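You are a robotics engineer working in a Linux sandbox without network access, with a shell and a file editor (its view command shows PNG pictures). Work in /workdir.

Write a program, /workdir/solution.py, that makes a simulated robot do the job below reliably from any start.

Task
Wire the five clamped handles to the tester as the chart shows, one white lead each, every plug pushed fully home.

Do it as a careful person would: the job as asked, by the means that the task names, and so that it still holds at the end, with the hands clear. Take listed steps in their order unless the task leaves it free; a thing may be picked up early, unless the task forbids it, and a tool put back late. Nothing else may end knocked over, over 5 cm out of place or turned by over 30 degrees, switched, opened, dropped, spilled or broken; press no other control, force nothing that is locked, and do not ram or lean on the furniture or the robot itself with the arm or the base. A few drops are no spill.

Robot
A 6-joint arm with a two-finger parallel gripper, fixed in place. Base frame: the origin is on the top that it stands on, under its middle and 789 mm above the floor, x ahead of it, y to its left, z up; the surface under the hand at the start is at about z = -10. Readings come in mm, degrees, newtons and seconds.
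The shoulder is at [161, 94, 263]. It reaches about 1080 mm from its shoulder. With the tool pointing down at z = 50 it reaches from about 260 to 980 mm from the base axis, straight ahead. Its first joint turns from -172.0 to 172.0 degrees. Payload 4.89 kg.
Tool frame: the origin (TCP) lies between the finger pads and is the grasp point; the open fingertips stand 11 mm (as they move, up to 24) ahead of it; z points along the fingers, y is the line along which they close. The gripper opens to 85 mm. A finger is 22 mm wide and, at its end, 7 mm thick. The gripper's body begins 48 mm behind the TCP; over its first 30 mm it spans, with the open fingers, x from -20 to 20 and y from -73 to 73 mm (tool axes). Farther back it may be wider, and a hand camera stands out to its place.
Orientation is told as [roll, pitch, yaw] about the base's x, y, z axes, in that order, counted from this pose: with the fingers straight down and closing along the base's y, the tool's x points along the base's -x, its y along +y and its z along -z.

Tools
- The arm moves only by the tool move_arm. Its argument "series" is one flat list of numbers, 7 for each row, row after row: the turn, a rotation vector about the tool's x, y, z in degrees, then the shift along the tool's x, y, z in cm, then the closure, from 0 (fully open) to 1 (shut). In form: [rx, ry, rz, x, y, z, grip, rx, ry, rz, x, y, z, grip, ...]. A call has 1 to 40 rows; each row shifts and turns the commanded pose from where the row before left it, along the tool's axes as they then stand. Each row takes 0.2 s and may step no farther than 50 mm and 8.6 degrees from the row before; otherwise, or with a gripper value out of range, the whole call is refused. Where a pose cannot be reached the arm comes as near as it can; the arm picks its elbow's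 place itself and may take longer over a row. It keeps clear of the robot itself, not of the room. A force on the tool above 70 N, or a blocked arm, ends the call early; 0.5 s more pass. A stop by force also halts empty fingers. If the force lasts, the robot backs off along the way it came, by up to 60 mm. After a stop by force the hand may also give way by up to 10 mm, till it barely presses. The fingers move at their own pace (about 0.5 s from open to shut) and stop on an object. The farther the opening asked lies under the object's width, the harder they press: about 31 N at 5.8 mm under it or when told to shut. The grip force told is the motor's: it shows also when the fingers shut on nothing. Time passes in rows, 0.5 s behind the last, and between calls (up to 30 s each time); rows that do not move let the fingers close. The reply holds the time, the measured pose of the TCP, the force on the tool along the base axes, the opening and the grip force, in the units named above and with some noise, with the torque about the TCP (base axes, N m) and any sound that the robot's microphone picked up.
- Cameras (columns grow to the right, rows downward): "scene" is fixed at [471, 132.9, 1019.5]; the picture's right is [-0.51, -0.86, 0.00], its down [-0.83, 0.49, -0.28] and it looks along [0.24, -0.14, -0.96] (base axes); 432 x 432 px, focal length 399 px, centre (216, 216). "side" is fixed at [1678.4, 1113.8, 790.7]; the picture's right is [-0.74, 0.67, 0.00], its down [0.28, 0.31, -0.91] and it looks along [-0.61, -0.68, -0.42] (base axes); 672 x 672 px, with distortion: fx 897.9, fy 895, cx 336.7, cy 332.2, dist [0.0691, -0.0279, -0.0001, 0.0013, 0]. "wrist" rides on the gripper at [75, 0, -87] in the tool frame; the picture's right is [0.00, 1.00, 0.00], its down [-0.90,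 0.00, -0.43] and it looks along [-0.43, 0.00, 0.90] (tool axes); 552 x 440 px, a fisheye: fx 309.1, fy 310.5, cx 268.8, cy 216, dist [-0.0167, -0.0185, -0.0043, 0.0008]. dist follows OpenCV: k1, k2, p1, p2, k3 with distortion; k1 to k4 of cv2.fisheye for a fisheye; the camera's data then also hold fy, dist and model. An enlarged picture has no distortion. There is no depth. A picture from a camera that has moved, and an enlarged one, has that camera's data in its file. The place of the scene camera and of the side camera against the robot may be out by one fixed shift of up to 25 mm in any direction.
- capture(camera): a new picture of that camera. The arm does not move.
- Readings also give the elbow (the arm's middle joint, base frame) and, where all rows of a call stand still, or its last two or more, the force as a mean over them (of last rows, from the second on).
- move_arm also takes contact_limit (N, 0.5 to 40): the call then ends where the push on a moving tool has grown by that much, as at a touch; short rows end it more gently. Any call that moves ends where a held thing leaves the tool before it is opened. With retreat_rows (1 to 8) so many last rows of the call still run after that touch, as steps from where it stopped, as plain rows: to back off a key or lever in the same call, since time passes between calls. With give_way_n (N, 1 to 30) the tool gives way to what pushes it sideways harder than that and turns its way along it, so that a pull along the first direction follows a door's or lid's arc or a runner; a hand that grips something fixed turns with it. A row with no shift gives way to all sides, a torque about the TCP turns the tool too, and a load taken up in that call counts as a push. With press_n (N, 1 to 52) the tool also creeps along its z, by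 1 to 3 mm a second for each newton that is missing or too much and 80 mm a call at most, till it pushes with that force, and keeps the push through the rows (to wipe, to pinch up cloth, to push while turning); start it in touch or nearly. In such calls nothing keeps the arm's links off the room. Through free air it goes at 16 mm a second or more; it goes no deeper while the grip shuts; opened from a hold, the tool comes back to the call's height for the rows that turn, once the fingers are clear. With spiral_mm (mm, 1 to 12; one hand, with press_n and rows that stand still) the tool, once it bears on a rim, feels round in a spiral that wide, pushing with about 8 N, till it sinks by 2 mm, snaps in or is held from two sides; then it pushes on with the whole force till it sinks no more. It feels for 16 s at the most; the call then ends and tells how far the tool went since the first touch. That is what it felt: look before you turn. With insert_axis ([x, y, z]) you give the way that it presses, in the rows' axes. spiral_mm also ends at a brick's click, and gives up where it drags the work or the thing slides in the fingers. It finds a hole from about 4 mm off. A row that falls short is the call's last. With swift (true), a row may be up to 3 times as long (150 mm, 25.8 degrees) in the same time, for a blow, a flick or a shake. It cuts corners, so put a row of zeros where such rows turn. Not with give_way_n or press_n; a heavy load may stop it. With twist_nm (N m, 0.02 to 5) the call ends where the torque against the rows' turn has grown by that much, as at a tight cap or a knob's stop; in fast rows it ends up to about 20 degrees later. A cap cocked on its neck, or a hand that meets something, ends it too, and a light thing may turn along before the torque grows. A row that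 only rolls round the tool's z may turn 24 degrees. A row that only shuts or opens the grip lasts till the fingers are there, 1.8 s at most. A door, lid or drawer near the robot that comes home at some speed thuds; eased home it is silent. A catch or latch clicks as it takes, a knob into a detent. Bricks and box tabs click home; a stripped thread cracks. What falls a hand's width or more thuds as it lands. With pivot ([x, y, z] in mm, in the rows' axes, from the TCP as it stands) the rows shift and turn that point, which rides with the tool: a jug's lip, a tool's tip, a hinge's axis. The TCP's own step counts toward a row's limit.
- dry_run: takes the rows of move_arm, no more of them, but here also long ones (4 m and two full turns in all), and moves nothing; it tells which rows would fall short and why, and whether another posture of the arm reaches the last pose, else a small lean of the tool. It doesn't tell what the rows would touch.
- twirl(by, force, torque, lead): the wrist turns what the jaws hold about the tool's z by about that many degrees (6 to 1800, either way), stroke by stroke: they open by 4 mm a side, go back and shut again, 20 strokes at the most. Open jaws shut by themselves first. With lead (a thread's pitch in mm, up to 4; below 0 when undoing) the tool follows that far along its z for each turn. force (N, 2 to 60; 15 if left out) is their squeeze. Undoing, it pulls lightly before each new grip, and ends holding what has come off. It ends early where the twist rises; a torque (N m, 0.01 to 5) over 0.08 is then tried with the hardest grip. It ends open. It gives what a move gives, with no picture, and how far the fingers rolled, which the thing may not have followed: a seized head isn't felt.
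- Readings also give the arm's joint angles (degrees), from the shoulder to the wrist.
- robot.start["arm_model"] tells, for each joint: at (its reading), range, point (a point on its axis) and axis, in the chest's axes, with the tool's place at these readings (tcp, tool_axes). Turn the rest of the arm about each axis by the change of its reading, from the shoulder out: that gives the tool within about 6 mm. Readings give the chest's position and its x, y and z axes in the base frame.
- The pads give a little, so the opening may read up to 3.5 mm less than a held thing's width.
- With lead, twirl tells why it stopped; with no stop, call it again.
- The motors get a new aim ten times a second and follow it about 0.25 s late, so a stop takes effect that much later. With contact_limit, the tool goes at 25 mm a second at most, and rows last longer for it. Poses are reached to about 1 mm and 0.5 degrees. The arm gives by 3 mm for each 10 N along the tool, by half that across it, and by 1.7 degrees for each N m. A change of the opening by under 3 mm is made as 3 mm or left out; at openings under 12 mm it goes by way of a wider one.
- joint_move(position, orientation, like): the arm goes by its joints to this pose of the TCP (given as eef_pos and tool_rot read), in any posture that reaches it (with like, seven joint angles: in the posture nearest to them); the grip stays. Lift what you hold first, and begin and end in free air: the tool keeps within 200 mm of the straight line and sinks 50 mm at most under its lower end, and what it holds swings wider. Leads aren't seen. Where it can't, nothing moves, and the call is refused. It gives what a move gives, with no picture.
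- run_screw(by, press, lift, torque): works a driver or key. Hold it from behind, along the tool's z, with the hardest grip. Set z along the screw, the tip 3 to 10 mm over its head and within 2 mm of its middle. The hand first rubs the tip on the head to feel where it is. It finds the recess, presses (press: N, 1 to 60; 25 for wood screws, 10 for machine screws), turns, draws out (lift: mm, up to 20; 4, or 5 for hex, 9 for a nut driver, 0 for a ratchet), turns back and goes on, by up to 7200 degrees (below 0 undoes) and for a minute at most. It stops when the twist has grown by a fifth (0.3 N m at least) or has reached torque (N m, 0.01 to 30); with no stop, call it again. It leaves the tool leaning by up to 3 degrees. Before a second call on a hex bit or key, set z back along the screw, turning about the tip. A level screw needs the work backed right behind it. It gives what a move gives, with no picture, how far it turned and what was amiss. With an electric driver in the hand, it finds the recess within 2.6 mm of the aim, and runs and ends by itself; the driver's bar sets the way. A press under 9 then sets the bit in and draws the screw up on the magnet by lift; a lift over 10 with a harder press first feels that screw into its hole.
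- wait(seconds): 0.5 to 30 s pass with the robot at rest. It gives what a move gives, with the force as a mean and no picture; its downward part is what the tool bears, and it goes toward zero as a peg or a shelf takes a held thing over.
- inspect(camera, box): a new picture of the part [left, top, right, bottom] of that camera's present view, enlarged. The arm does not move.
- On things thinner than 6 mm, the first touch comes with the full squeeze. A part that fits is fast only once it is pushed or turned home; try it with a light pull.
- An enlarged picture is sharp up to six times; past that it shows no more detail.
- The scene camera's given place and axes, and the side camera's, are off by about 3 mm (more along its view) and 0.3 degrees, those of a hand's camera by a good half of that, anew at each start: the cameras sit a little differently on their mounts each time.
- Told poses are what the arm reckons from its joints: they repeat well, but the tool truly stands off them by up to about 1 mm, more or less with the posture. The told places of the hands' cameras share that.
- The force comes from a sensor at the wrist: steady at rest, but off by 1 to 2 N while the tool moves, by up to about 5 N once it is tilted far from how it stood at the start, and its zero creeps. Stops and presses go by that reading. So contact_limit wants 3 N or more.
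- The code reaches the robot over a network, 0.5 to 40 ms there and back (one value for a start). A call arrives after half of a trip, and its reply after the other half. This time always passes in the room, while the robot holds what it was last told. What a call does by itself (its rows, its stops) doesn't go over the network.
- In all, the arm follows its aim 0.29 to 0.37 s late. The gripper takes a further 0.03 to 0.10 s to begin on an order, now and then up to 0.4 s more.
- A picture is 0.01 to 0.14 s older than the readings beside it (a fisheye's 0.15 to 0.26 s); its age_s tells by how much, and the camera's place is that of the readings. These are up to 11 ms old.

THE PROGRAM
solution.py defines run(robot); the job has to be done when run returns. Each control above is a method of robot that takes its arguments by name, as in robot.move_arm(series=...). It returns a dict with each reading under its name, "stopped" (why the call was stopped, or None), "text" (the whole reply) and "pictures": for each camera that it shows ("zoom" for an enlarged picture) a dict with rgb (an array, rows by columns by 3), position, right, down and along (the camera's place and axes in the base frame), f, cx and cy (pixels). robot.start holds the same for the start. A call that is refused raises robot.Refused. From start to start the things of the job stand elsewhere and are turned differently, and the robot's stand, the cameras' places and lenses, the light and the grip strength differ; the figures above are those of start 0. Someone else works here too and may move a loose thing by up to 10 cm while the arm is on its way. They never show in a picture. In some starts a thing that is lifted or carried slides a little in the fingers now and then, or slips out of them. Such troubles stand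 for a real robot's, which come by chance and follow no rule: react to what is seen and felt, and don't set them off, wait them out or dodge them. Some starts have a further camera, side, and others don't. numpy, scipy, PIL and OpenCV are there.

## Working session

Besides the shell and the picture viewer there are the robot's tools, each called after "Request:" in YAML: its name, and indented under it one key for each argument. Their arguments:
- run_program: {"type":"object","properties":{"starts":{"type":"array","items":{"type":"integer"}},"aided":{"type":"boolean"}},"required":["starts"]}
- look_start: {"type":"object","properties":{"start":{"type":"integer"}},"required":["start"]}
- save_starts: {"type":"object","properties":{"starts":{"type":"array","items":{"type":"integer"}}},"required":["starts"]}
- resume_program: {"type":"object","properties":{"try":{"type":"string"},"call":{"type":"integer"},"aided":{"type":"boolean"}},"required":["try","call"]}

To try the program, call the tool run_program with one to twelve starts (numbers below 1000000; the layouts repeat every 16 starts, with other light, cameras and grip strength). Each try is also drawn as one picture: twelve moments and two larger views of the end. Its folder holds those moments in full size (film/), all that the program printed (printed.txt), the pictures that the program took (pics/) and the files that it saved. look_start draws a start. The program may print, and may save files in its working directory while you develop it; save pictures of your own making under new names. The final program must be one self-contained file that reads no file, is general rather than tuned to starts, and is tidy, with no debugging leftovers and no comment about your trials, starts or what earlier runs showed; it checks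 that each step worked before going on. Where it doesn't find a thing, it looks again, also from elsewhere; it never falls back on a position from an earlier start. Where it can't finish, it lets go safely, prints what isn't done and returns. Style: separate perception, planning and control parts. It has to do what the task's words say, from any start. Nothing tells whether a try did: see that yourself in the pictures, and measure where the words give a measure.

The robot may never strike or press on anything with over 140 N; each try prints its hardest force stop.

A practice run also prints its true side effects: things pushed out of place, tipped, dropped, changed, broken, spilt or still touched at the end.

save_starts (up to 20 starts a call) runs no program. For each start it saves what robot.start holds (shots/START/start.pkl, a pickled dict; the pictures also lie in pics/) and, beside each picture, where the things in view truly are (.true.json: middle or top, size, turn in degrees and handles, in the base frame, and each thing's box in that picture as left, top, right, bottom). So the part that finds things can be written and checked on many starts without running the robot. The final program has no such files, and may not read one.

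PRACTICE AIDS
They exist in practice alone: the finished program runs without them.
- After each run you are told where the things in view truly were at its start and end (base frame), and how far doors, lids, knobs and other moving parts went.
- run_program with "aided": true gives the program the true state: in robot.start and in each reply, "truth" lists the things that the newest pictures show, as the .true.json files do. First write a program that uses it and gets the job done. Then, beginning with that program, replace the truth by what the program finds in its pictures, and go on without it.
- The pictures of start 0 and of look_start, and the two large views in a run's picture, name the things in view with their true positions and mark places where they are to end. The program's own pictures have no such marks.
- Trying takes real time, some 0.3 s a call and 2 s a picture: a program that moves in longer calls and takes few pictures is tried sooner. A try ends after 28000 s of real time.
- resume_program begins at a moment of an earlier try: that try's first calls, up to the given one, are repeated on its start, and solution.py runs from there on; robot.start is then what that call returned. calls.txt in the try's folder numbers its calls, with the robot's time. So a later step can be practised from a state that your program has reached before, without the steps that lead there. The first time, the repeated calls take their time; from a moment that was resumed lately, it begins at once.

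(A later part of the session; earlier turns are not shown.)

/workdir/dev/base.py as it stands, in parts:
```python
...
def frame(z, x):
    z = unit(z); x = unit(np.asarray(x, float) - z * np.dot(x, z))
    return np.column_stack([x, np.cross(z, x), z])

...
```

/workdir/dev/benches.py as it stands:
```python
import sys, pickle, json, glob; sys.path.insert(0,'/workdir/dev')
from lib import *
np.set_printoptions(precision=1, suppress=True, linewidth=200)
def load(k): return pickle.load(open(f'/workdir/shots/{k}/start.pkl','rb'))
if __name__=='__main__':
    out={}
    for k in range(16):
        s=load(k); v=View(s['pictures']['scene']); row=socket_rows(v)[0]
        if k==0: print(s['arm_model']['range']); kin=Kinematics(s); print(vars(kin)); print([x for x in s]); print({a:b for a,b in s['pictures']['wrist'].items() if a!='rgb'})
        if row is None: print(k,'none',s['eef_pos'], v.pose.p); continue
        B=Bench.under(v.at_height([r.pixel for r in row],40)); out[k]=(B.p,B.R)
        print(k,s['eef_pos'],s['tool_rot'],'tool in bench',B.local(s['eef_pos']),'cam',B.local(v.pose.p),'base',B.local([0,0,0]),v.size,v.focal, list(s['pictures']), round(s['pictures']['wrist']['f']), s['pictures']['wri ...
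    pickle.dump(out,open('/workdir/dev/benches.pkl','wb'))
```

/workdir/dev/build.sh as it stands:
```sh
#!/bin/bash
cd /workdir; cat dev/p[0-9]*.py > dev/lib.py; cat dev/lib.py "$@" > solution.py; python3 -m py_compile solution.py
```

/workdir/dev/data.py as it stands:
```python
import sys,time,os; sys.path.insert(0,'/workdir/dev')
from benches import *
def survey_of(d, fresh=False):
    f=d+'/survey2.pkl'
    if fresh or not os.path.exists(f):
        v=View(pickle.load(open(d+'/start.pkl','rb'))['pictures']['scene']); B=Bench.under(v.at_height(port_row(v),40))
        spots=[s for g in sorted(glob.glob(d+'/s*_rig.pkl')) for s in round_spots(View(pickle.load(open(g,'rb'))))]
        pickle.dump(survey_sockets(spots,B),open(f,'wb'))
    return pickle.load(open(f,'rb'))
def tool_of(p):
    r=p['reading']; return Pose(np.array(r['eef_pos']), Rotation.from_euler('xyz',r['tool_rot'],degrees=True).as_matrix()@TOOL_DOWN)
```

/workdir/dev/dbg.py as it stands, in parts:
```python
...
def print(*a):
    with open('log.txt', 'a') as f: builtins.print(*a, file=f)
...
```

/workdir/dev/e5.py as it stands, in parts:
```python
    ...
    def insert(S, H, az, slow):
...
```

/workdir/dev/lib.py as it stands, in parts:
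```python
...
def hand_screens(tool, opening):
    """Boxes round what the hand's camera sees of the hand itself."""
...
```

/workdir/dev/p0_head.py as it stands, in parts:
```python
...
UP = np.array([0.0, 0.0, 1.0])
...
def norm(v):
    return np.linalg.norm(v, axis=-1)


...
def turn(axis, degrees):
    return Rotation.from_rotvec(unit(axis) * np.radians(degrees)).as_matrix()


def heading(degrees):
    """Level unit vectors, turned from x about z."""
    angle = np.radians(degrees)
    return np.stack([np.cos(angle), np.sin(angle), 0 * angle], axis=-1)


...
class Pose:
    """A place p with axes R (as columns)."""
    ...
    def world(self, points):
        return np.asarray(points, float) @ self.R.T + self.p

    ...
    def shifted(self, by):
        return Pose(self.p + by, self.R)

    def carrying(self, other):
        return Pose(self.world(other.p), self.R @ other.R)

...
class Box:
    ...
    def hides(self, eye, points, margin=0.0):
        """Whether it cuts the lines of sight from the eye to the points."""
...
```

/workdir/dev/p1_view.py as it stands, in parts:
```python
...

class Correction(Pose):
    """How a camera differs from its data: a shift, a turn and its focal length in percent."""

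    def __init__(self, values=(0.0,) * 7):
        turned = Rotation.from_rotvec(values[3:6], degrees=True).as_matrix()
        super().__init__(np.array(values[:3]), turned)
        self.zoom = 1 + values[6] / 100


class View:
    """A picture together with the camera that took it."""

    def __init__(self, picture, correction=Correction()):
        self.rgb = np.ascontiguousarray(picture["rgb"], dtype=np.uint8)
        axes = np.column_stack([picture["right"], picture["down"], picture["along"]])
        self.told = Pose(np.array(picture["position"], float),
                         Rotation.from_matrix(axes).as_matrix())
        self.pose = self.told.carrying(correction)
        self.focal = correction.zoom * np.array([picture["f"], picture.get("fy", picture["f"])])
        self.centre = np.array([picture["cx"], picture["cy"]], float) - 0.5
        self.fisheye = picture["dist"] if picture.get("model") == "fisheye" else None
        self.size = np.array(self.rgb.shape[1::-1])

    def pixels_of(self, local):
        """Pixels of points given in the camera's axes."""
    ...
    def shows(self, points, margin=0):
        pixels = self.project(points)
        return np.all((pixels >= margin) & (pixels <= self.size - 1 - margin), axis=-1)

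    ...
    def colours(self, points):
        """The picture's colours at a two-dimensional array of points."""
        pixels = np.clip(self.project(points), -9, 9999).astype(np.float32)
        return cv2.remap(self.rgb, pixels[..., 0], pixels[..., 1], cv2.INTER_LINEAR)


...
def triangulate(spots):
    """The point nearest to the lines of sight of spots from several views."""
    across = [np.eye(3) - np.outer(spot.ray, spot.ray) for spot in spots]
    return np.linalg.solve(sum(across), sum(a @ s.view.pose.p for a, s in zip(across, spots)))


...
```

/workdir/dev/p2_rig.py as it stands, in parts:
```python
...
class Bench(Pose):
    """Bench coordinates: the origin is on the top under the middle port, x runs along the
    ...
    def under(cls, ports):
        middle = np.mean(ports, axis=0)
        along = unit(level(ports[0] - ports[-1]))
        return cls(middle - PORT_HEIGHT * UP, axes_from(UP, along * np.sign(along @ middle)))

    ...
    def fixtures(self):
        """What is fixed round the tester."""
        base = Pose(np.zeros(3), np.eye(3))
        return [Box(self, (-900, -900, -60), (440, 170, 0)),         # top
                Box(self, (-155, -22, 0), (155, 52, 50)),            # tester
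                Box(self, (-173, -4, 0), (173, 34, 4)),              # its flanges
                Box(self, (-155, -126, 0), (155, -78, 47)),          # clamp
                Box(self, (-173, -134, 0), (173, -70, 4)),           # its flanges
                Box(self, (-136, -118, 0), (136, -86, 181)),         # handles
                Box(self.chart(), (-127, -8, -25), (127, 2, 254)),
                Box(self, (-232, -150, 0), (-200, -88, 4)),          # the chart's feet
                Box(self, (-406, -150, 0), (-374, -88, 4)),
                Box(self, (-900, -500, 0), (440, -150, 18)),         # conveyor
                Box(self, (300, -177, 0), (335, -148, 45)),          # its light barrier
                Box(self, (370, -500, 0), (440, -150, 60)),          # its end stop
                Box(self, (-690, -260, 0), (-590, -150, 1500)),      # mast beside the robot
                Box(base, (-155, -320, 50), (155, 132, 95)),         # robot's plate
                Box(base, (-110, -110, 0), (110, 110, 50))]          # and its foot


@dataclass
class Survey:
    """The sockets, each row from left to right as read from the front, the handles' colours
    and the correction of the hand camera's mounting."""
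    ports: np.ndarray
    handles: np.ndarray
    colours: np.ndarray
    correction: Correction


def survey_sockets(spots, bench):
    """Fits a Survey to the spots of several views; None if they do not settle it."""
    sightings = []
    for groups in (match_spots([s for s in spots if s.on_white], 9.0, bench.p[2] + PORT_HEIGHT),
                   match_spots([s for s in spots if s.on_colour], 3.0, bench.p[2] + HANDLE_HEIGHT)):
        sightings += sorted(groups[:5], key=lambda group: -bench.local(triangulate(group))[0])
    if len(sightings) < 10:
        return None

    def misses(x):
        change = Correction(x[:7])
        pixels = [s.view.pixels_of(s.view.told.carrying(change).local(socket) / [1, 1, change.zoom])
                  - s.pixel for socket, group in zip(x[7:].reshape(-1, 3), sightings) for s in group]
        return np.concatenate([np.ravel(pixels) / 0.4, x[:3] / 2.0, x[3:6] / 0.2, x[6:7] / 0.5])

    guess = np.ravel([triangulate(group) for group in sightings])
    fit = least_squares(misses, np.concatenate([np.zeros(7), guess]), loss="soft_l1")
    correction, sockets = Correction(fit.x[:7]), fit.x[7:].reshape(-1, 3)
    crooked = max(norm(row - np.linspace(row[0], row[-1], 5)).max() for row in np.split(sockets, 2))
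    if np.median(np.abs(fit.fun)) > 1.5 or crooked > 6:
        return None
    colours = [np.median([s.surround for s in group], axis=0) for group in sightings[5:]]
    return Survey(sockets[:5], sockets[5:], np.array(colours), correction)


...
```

View /workdir/v/a.png

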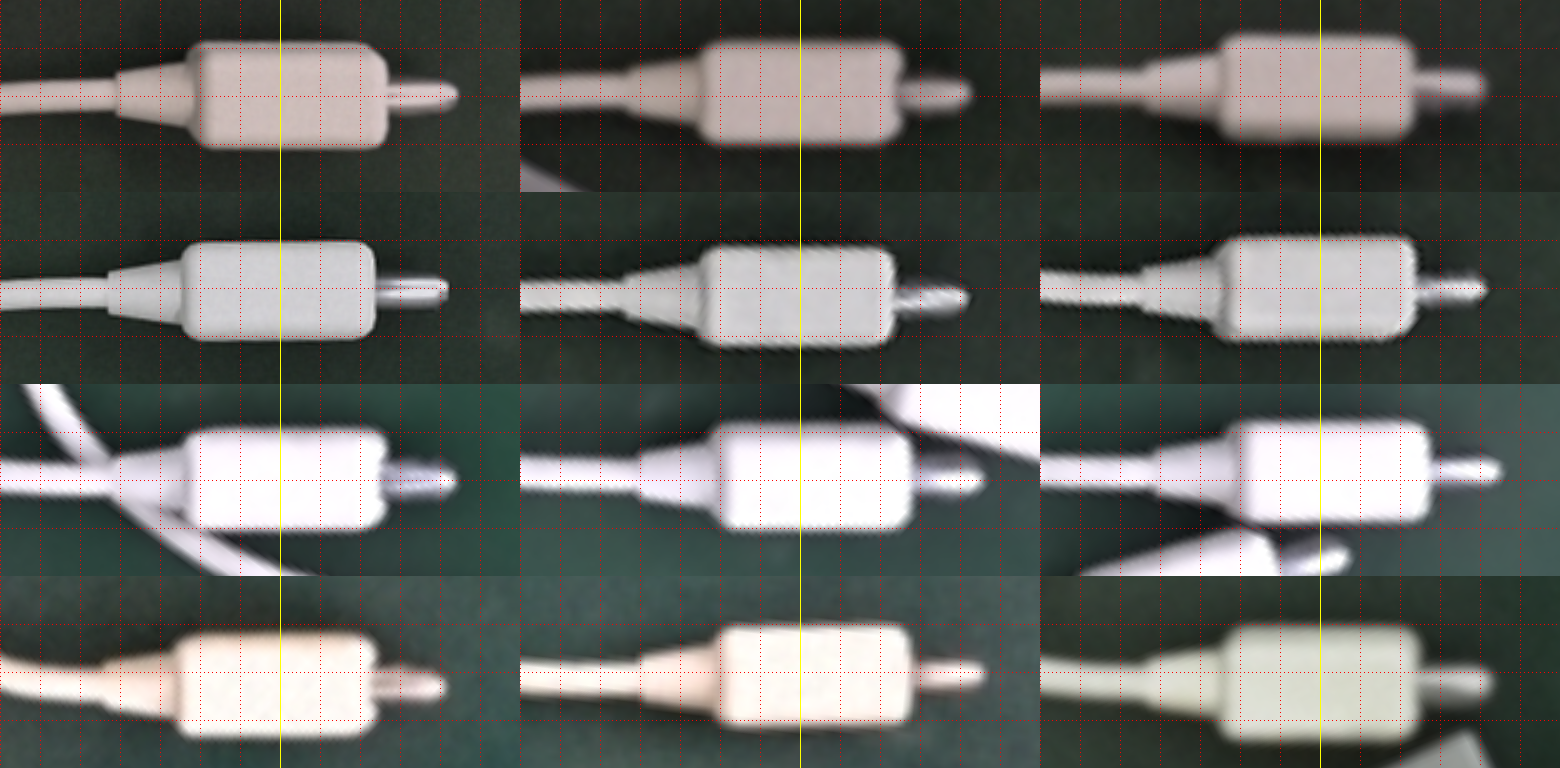

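```bash
cd /workdir && python3 - <<'EOF'
p='dev/p1_view.py'; s=open(p).read()
a=s.index("class Correction"); b=s.index("class View:")
s=s[:a]+s[b:]
s=s.replace("correction=Correction()","correction=ORIGIN").replace('correction.zoom * np.array([picture["f"], picture.get("fy", picture["f"])])','np.array([picture["f"], picture.get("fy", picture["f"])], float)')
open(p,'w').write(s)
p='dev/p0_head.py'; s=open(p).read()
s=s.replace('''@dataclass
class Box:''','''ORIGIN = Pose(np.zeros(3), np.eye(3))


@dataclass
class Box:''').replace("@dataclass\nclass Pose","@dataclass(eq=False)\nclass Pose")
open(p,'w').write(s)
p='dev/p2_rig.py'; s=open(p).read()
a=s.index("    def misses(x)"); b=s.index("    crooked =")
s=s[:a]+'''    def unpack(x):
        turned = Rotation.from_rotvec(x[3:6], degrees=True).as_matrix()
        return Pose(x[:3], turned), x[6:].reshape(-1, 3)

    def misses(x):
        correction, sockets = unpack(x)
        pixels = [s.view.pixels_of(s.view.told.carrying(correction).local(socket)) - s.pixel
                  for socket, group in zip(sockets, sightings) for s in group]
        return np.concatenate([np.ravel(pixels) / 0.4, x[:3] / 2.0, x[3:6] / 0.2])

    guess = np.ravel([triangulate(group) for group in sightings])
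    fit = least_squares(misses, np.concatenate([np.zeros(6), guess]), loss="soft_l1")
    correction, sockets = unpack(fit.x)
'''+s[b:]
s=s.replace("    correction: Correction","    correction: Pose").replace("        base = Pose(np.zeros(3), np.eye(3))\n","").replace("Box(base, (-155, -320, 50), (155, 132, 95)),         #","Box(ORIGIN, (-155, -320, 50), (155, 132, 95)),       #").replace("Box(base, (-110, -110, 0), (110, 110, 50))]          #","Box(ORIGIN, (-110, -110, 0), (110, 110, 50))]        #")
open(p,'w').write(s)
EOF
cat > dev/p3_top.py <<'EOF'
# ---- leads on the top ----------------------------------------------------------------

# A plug's own frame lies in the middle of its body, with x along the pin.
PLUG_WIDTH = 12.0
BODY_END = 12.0
PIN_END = 21.0
CORD_WIDTH = 4.0


def plug_pattern():
    """Points round a lying plug, weighted up where it is white and down where it is not."""
    fields = [((-10, -5, 0, 5, 10), (0, 4.3), 1.0),                 # body
              ((-10, -5, 0, 5, 10), (8.5,), -0.5),                  # beside it
              ((-19, -16, 16, 19), (6,), -0.4),                     # off its shoulders
              ((-17, -15), (2.6,), 0.15), ((15, 17), (2.6,), -0.15),  # relief, thicker than pin
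              ((-26, -24), (1,), 0.15), ((24, 26), (1,), -0.15)]      # cord, at one end only
    return np.array([(x, side * y, weight / (2 * len(xs) * len(ys)))
                     for xs, ys, weight in fields for x in xs for y in ys for side in (-1, 1)])


@dataclass(eq=False)
class Plug(Pose):
    """A lying plug with the part of its cord that is in sight, and the plug at its end."""
    cord: np.ndarray = None
    partner: "Plug" = None


class TopMap:
    """How white each cell of a part of the top is, from 0 to 1, as seen from one place."""

    def __init__(self, views, bench, area, cell, screens):
        self.eye, self.cell = views[0].pose.p, cell
        self.frame = bench.shifted(bench.R @ [*area[0], PLUG_WIDTH / 2])
        x, y = np.meshgrid(*(np.arange(0, side, cell) for side in np.subtract(area[1], area[0])))
        self.points = self.frame.world(np.stack([x, y, 0 * x], axis=-1))
        red, shown = np.zeros(x.shape, np.float32), np.zeros(x.shape, bool)
        for view in views:
            inside = view.shows(self.points, 1)
            red[inside] = view.colours(self.points)[inside, 0]
            shown |= inside
        hidden = np.any([box.hides(self.eye, self.points[::2, ::2], 1.5) for box in screens], axis=0)
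        self.seen = shown & ~hidden.repeat(2, 0).repeat(2, 1)[:x.shape[0], :x.shape[1]]
        red = cv2.GaussianBlur(red, (0, 0), 0.6)
        red[~self.seen] = np.median(red[self.seen]) if self.seen.any() else 0
        ground = ndimage.grey_opening(red, int(34 / cell))
        peak = ndimage.maximum_filter(red, int(9 / cell))
        self.white = np.clip(1.25 * (red - ground) / np.maximum(peak - ground, 50 + 0.5 * ground), 0, 1)

    def sample(self, image, points):
        cells = np.moveaxis(self.frame.local(points)[..., 1::-1], -1, 0) / self.cell
        return ndimage.map_coordinates(image, cells, output=float, order=1)

    def whiteness(self, points):
        return self.sample(self.white, points)

    def matches(self, places, angles, pattern):
        """A pattern's score at each place under each angle."""
        offsets = (pattern[:, :1] * heading(angles)[:, None]
                   + pattern[:, 1:2] * heading(angles + 90)[:, None])
        return self.whiteness(places[:, None, None] + offsets) @ pattern[:, 2]

    def plugs(self):
        """The plugs that lie here, each with its cord traced."""
        thickness = ndimage.distance_transform_edt(self.white > 0.5) * self.cell
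        skip = int(np.ceil(0.9 / self.cell))
        places = self.points[::skip, ::skip][thickness[::skip, ::skip] > 4.8][:4000]
        angles, plugs = np.arange(0, 360, 10), []
        scores = self.matches(places, angles, plug_pattern())
        while scores.size and scores.max() > 0.8:
            i, j = np.unravel_index(scores.argmax(), scores.shape)
            plugs.append(self.fit_body(places[i], angles[j]))
            local = np.abs(plugs[-1].local(places))
            scores[(local[:, 0] < 22) & (local[:, 1] < 9.5)] = 0
        for plug in plugs:
            plug.cord, plug.partner = self.trace(plug, [p for p in plugs if p is not plug])
        return plugs

    def fit_body(self, place, angle):
        """Centres a rough find between the edges of the plug's body."""
        reach = np.arange(-2.0, 3.6, 0.25)

        def shift(starts, way, half):
            lines = [self.whiteness(starts[:, None] + side * (half + reach)[:, None] * way)
                     for side in (1, -1)]
            ahead, behind = (0.25 * np.minimum.accumulate(line, axis=1).sum(1) for line in lines)
            usual = np.median([ahead, behind])
            return np.where(ahead + behind < 2 * usual + 0.8, (ahead - behind) / 2,
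                            np.where(ahead < behind, ahead - usual, usual - behind))

        stations = np.linspace(-8.5, 8.5, 12)
        for _ in range(4):
            along, across = heading(angle), heading(angle + 90)
            slope, aside = np.polyfit(stations, shift(place + np.outer(stations, along), across,
                                                      PLUG_WIDTH / 2), 1)
            ahead = shift(place + np.outer([-4.8, -4.4, 4.4, 4.8], across), along, BODY_END).mean()
            place, angle = place + aside * across + ahead * along, angle + np.degrees(slope)
        return Plug(place, turn(UP, angle))

    def trace(self, plug, others):
        """Follows a plug's cord, straight over crossings, to another plug or out of sight."""
        step, bends = 3.0, np.arange(-21, 22, 3.0)
        ahead = np.arange(1, 6)
        path = [plug.world([-PIN_END, 0, 0])]
        angle = np.degrees(np.arctan2(-plug.R[1, 0], -plug.R[0, 0]))
        for _ in range(140):
            angles = angle + bends[:, None, None] + bends[:, None] * (ahead - 1)
            arcs = path[-1] + step * np.cumsum(heading(angles), axis=-1)
            white = np.mean([self.whiteness(arcs + aside * heading(angles + 90))
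                             for aside in (-1.2, 0, 1.2)], axis=0)
            score = (np.minimum.accumulate(white, axis=-1).mean(-1)
                     - 0.0005 * bends[:, None] ** 2 - 0.0005 * bends ** 2)
            i, j = np.unravel_index(score.argmax(), score.shape)
            if white[i, j, 0] < 0.3:
                break
            path.append(arcs[i, j, 0])
            angle += bends[i]
            for other in others:
                if (norm(other.world([-PIN_END + 2, 0, 0]) - path[-1]) < 4
                        and other.R[:, 0] @ heading(angle) > 0.5):
                    return np.array(path), other
        return np.array(path), None


EOF
dev/build.sh; cat >> dev/data.py <<'EOF'
def draw(M, plugs):
    im=cv2.cvtColor((M.white*255).astype(np.uint8),cv2.COLOR_GRAY2BGR); im[~M.seen]=(70,30,30)
    px=lambda P: np.int32(np.round(M.frame.local(P)[...,:2]/M.cell))
    for i,p in enumerate(plugs):
        c=[(0,0,255),(0,200,0),(255,100,0),(0,200,255),(255,0,255),(255,255,0)][i%6]
        cv2.polylines(im,[px(p.world([[12,6,0],[21,0,0],[12,-6,0],[-12,-6,0],[-12,6,0]]))],True,c)
        cv2.polylines(im,[px(p.cord)],False,c)
        cv2.putText(im,'%d>%s %d'%(i,plugs.index(p.partner) if p.partner else '-',3*len(p.cord)),tuple(int(a) for a in px(p.world([30,0,0]))-[20,0]),0,0.33,c)
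    return im
def tile(ims,cols,out='/workdir/v/a.png'):
    H=max(i.shape[0] for i in ims); W=max(i.shape[1] for i in ims)
    ims=[np.pad(i,((0,H-i.shape[0]+2),(0,W-i.shape[1]+2),(0,0)),constant_values=90) for i in ims]
    while len(ims)%cols: ims.append(0*ims[0])
    cv2.imwrite(out,np.vstack([np.hstack(ims[i:i+cols]) for i in range(0,len(ims),cols)]))
EOF
cat > /tmp/t5.py <<'EOF'
import sys; sys.path.insert(0,'/workdir/dev')
from data import *
ims=[]; errs=[]
for k in (16,18,19,20,21,22,23,25,26,27):
    d=f'/workdir/runs/009_start{k}'; S=survey_of(d,len(sys.argv)>1); B=Bench.under(S.ports)
    for tag,area in (('far', ((80, -150), (445, 180))), ('near', ((-480, -150), (-115, 180))),('strip', ((-380, 0), (220, 175)))):
        p=pickle.load(open(glob.glob(d+f'/s*_{tag}.pkl')[0],'rb')); t=time.time()
        M=TopMap([View(p,S.correction)],B,area,1.0,B.fixtures()+hand_screens(tool_of(p),26)); t1=time.time(); P=M.plugs(); t2=time.time()
        if tag!='strip': ims.append(draw(M,P))
        T=[t for t in p['truth'] if t['name']=='white plug']
        for q in P:
            t=min(T,key=lambda t:norm(q.p-t['centre'])); e=[*q.local(t['centre'])[:2],(t['yaw']-90-np.degrees(np.arctan2(q.R[1,0],q.R[0,0]))+180)%360-180]
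            errs.append(e)
            if np.abs(e).max()>4: print(k,tag,'bad',B.local(q.p),np.array(e))
        for t in T:
            if M.sample(M.seen,np.array([t['centre']]))[0]>0.5 and not any(norm(q.p-t['centre'])<8 for q in P): print(k,tag,'missed',B.local(t['centre']))
errs=np.array(errs); print(len(errs),np.median(errs,0),np.median(np.abs(errs),0),t2-t1)
tile(ims,5)
EOF
python3 /tmp/t5.py 1
```

```text
16 far bad [157.1 -71.3   6. ] [ 97.4  84.9 156. ]
16 far bad [165.9  23.5   6. ] [55.6 -9.5  8.6]
16 far bad [164.1 -77.5   6. ] [ 86.7 -94.3  63.4]
16 far bad [438.2  63.6   6. ] [32.5 80.7  5.9]
16 far missed [357.7  96.5   6.3]
16 near bad [-163.  -122.7    6. ] [-160.6   -7.4 -162.5]
16 near bad [-163.8  -83.3    6. ] [116.6  36.6  28.9]
16 near bad [-164.6   19.7    6. ] [13.5 31.9 29.2]
18 far bad [ 163.3 -122.7    6. ] [-173.5   17.6  148.5]
18 far bad [163.3 -82.8   6. ] [133.5 -18.2 -31.7]
18 far bad [164.7   7.9   6. ] [-43.   16.4 149. ]
18 near bad [-162.5 -123.7    6. ] [-131.2  -13.5 -174.2]
18 near bad [-162.9  -83.8    6. ] [89.1 26.4 11.9]
18 near bad [-164.3    7.     6. ] [   0.5  -24.1 -170.8]
18 strip missed [181.7  50.7   7.8]
18 strip missed [-188.4    5.6    7.8]
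19 far bad [164.5 -79.3   6. ] [ 113.6 -106.3    7.7]
19 far bad [166.2   6.7   6. ] [ -33.    99.8 -169.3]
19 far bad [438.7  62.8   6. ] [-43.1  35.  -34.9]
19 near bad [-163.3 -110.4    6. ] [-111.   -66.5 -160.1]
19 near bad [-163.9   20.7    6. ] [-0.5 30.9 43.7]
20 far bad [ 166. -125.    6.] [-205.8   36.9  149.9]
20 far bad [165.4 -80.1   6. ] [161.3 -35.4 -29.3]
20 far bad [166.4  20.4   6. ] [ 60.2 -36.9 -30.3]
20 near bad [-162.7 -119.2    6. ] [-31.5 -77.3 103.9]
20 near bad [-163.9   23.4    6. ] [26.2 45.7 44.2]
20 near bad [-162.8  -80.5    6. ] [ -9.3  77.6 -74.6]
21 far bad [164.6 -79.5   6. ] [ 104.3 -149.9   13.1]
21 far bad [166.    6.7   6. ] [ -28.9  141.  -162.7]
21 near bad [-162.3 -124.1    6. ] [-146.9   -3.   146.2]
21 near bad [-162.9  -83.2    6. ] [104.2  22.6 -25.9]
21 near bad [-163.8    7.7    6. ] [-14.  -20.7 152. ]
21 strip bad [-187.    19.4    6. ] [  -2.4    1.  -179.7]
21 strip bad [-362.3   25.6    6. ] [ 4.3 -3.7  0.4]
22 far bad [164.4 -77.1   6. ] [  51.8 -126.    13.6]
22 far bad [166.2  22.9   6. ] [122.7 -15.  -40.2]
22 far bad [158.  -71.3   6. ] [129.4  53.1 106.8]
22 far bad [438.2  65.1   6. ] [14.9 22.3  9.9]
22 near bad [-164.4  -81.6    6. ] [56.8 25.1 10.9]
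22 near bad [-164.1 -111.2    6. ] [-89.6  10.9 167.1]
22 near bad [-166.4    7.4    6. ] [  30.3  -23.4 -174.2]
22 strip bad [211.6 141.6   6. ] [  6.4  -3.5 -11.6]
22 strip bad [-240.9   20.6    6. ] [  -0.9    0.7 -178.7]
22 strip bad [-302.    11.1    6. ] [   3.1    1.2 -175.6]
23 far bad [ 163.2 -120.2    6. ] [-203.1    6.9 -128.6]
23 far bad [163.2 -80.5   6. ] [163.3  -8.9  50.8]
23 far bad [164.8  10.1   6. ] [ -72.8    5.8 -128.3]
23 near bad [-162.6 -124.3    6. ] [-148.1  -29.6  133.6]
23 near bad [-163.6  -83.8    6. ] [ 99.8  54.1 -36. ]
23 near bad [-163.9   19.5    6. ] [ -5.9  52.  -33.4]
23 strip bad [-249.8   40.1    6. ] [ -0.7   1.3 179.8]
23 strip bad [-217.8   16.     6. ] [ -1.7   0.8 179.9]
25 far bad [164.3 -81.7   6. ] [ 120.4 -118.1  -19.7]
25 far bad [ 164.3 -119.8    6. ] [-159.2  117.3  160.6]
25 far bad [165.   10.4   6. ] [ -89.7   30.6 -159.1]
25 far bad [117.2 -70.9   6. ] [ -82.  -169.5  -71. ]
25 near bad [-163.4 -118.6    6. ] [-132.6  -35.8 -164.3]
25 near bad [-159.1  -71.2    6. ] [ 45.7 -84.8 -73.1]
25 near bad [-163.8  -80.3    6. ] [91.  46.  20.4]
25 near bad [-164.9   11.2    6. ] [  -0.3  -44.9 -160.6]
25 near bad [-129.6  -70.     6. ] [-80.   80.8 110.3]
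25 strip bad [-210.7   12.     6. ] [   1.6    0.4 -179.8]
26 far bad [108.7 118.2   6. ] [1.7 1.1 5. ]
26 far bad [ 163.3 -119.7    6. ] [-176.4   94.   175.5]
26 far bad [164.3   9.5   6. ] [-52.5  90.8 178.7]
26 far bad [163.3 -80.6   6. ] [136.7 -95.1  -4.9]
26 far bad [157.1 -71.3   6. ] [ 95.4 131.9  87.7]
26 near bad [-162.8 -123.5    6. ] [-174.2 -122.6  121.9]
26 near bad [-163.5  -83.7    6. ] [114.9 145.1 -49.8]
26 near bad [-164.7    9.6    6. ] [ -95.8  -36.  -131.6]
27 far bad [166.   23.4   6. ] [ 24.8 -66.9   1.5]
27 far bad [157.2 -71.9   6. ] [ 76.2 120.   91.5]
27 far bad [164.3 -78.5   6. ] [124.3 -73.1  -0.4]
27 far bad [166.    1.7   6. ] [ -46.7   66.9 -178.3]
27 near bad [-164.   -83.3    6. ] [ 84.1 101.1  -0.2]
27 near bad [-165.5   21.1    6. ] [81.6 40.  17. ]
27 strip missed [-263.5    2.7    6.2]
205 [0.3 0.2 0.1] [1.4 1.4 0.6] 0.04419827461242676
```

View /workdir/v/a.png

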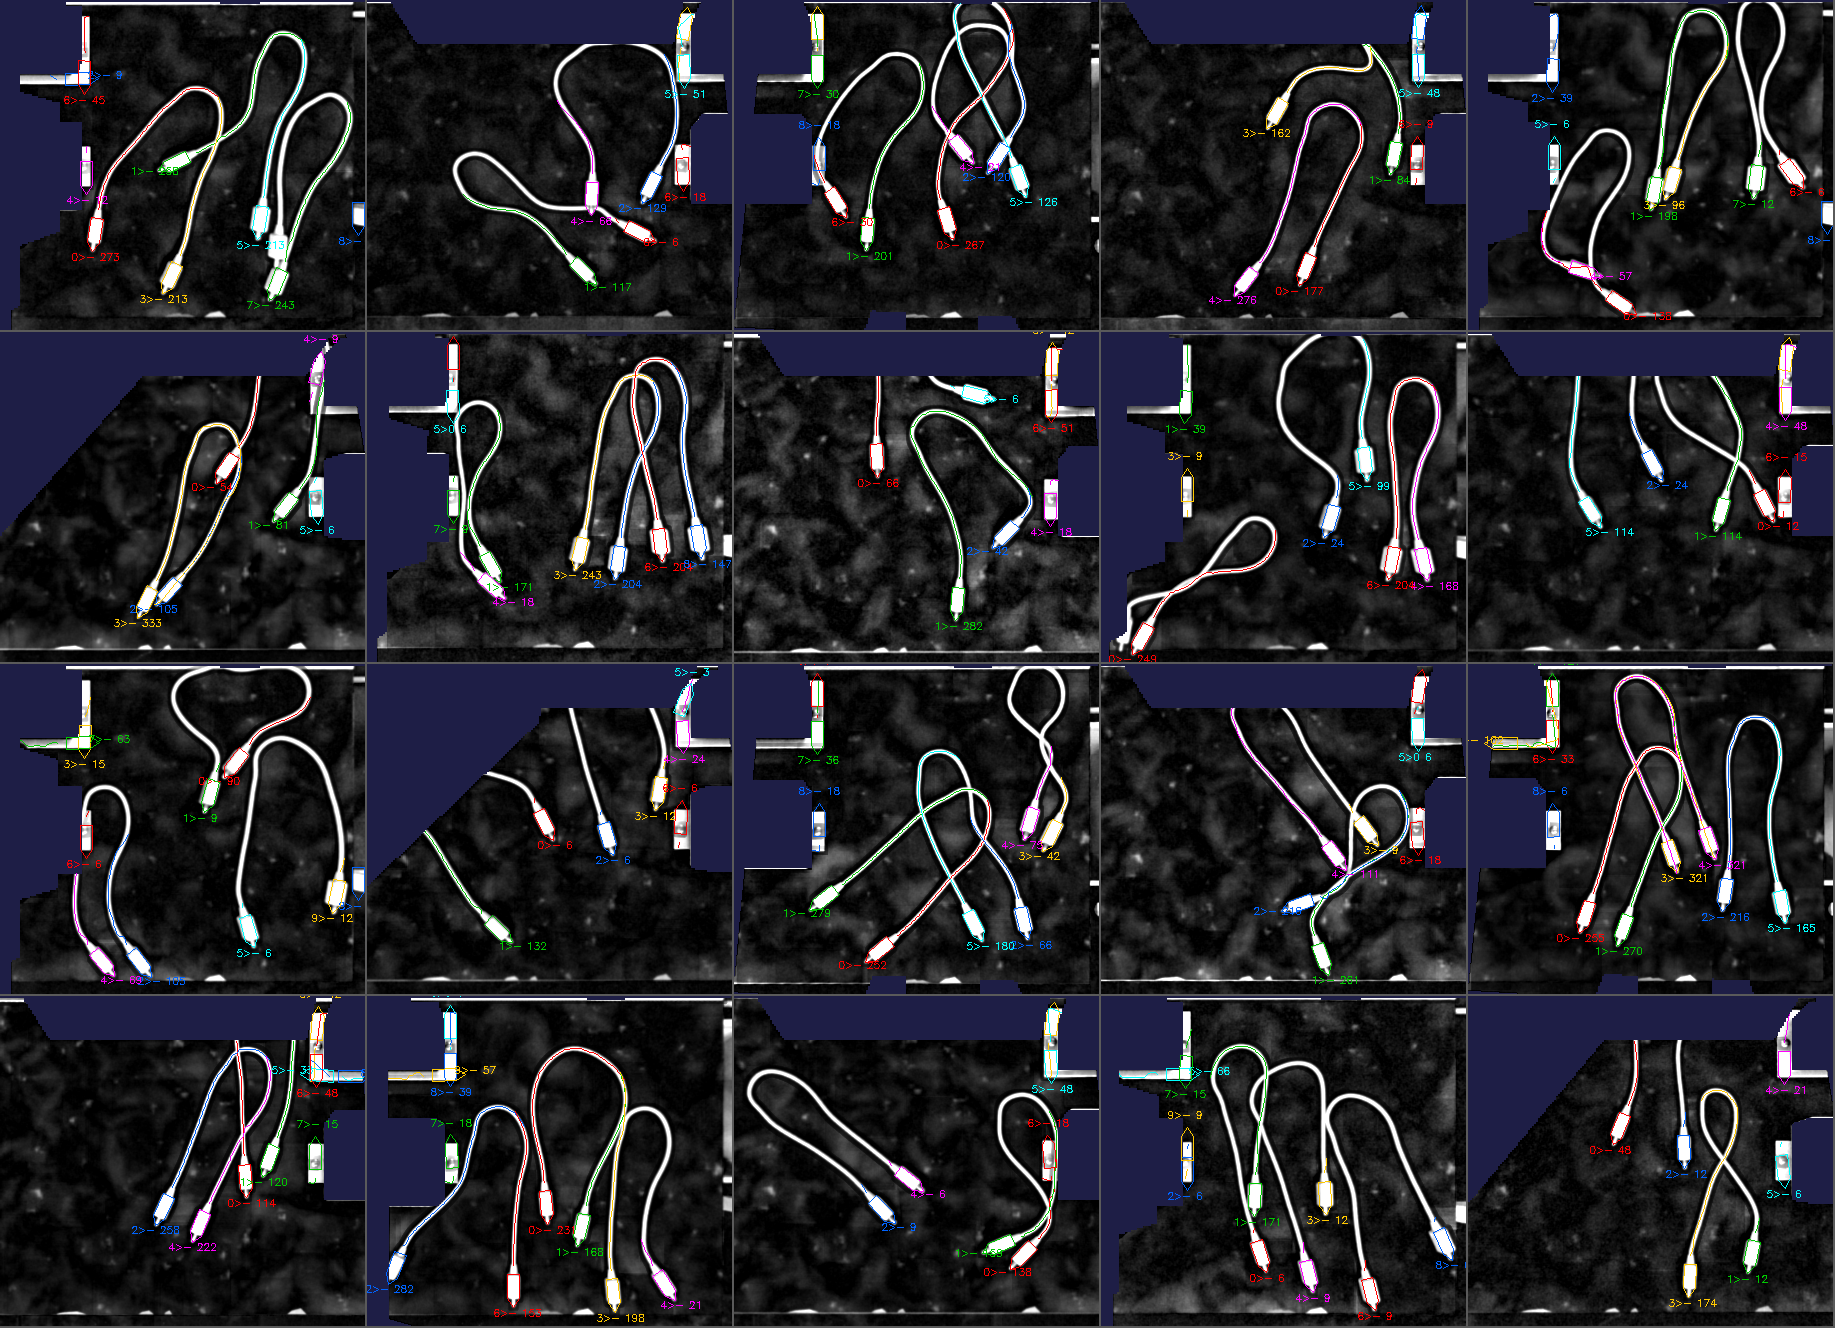

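```bash
cd /workdir && sed -i 's/np.cumsum(heading(angles), axis=-1)/np.cumsum(heading(angles), axis=-2)/; s/scores.max() > 0.8:/scores.max() > 0.68:/' dev/p3_top.py && sed -i 's/(173, 34, 4)/(173, 34, 6)/; s/(173, -70, 4)/(173, -68, 6)/; s/-88, 4)/-88, 6)/' dev/p2_rig.py && dev/build.sh && sed -i "s/(445, 180)/(434, 180)/; s/,('strip', ((-380, 0), (220, 175))))/)/" /tmp/t5.py && python3 /tmp/t5.py | tail -20
```

```text
18 far bad [181.1  49.5   6. ] [  -1.3   -0.1 -179.6]
20 near bad [-241.   -88.1    6. ] [ 0.1 -1.1 -7.8]
26 far bad [108.7 118.2   6. ] [1.7 1.1 5. ]
99 [0.3 0.3 0.1] [0.7 0.7 0.3] 0.1310889720916748
```

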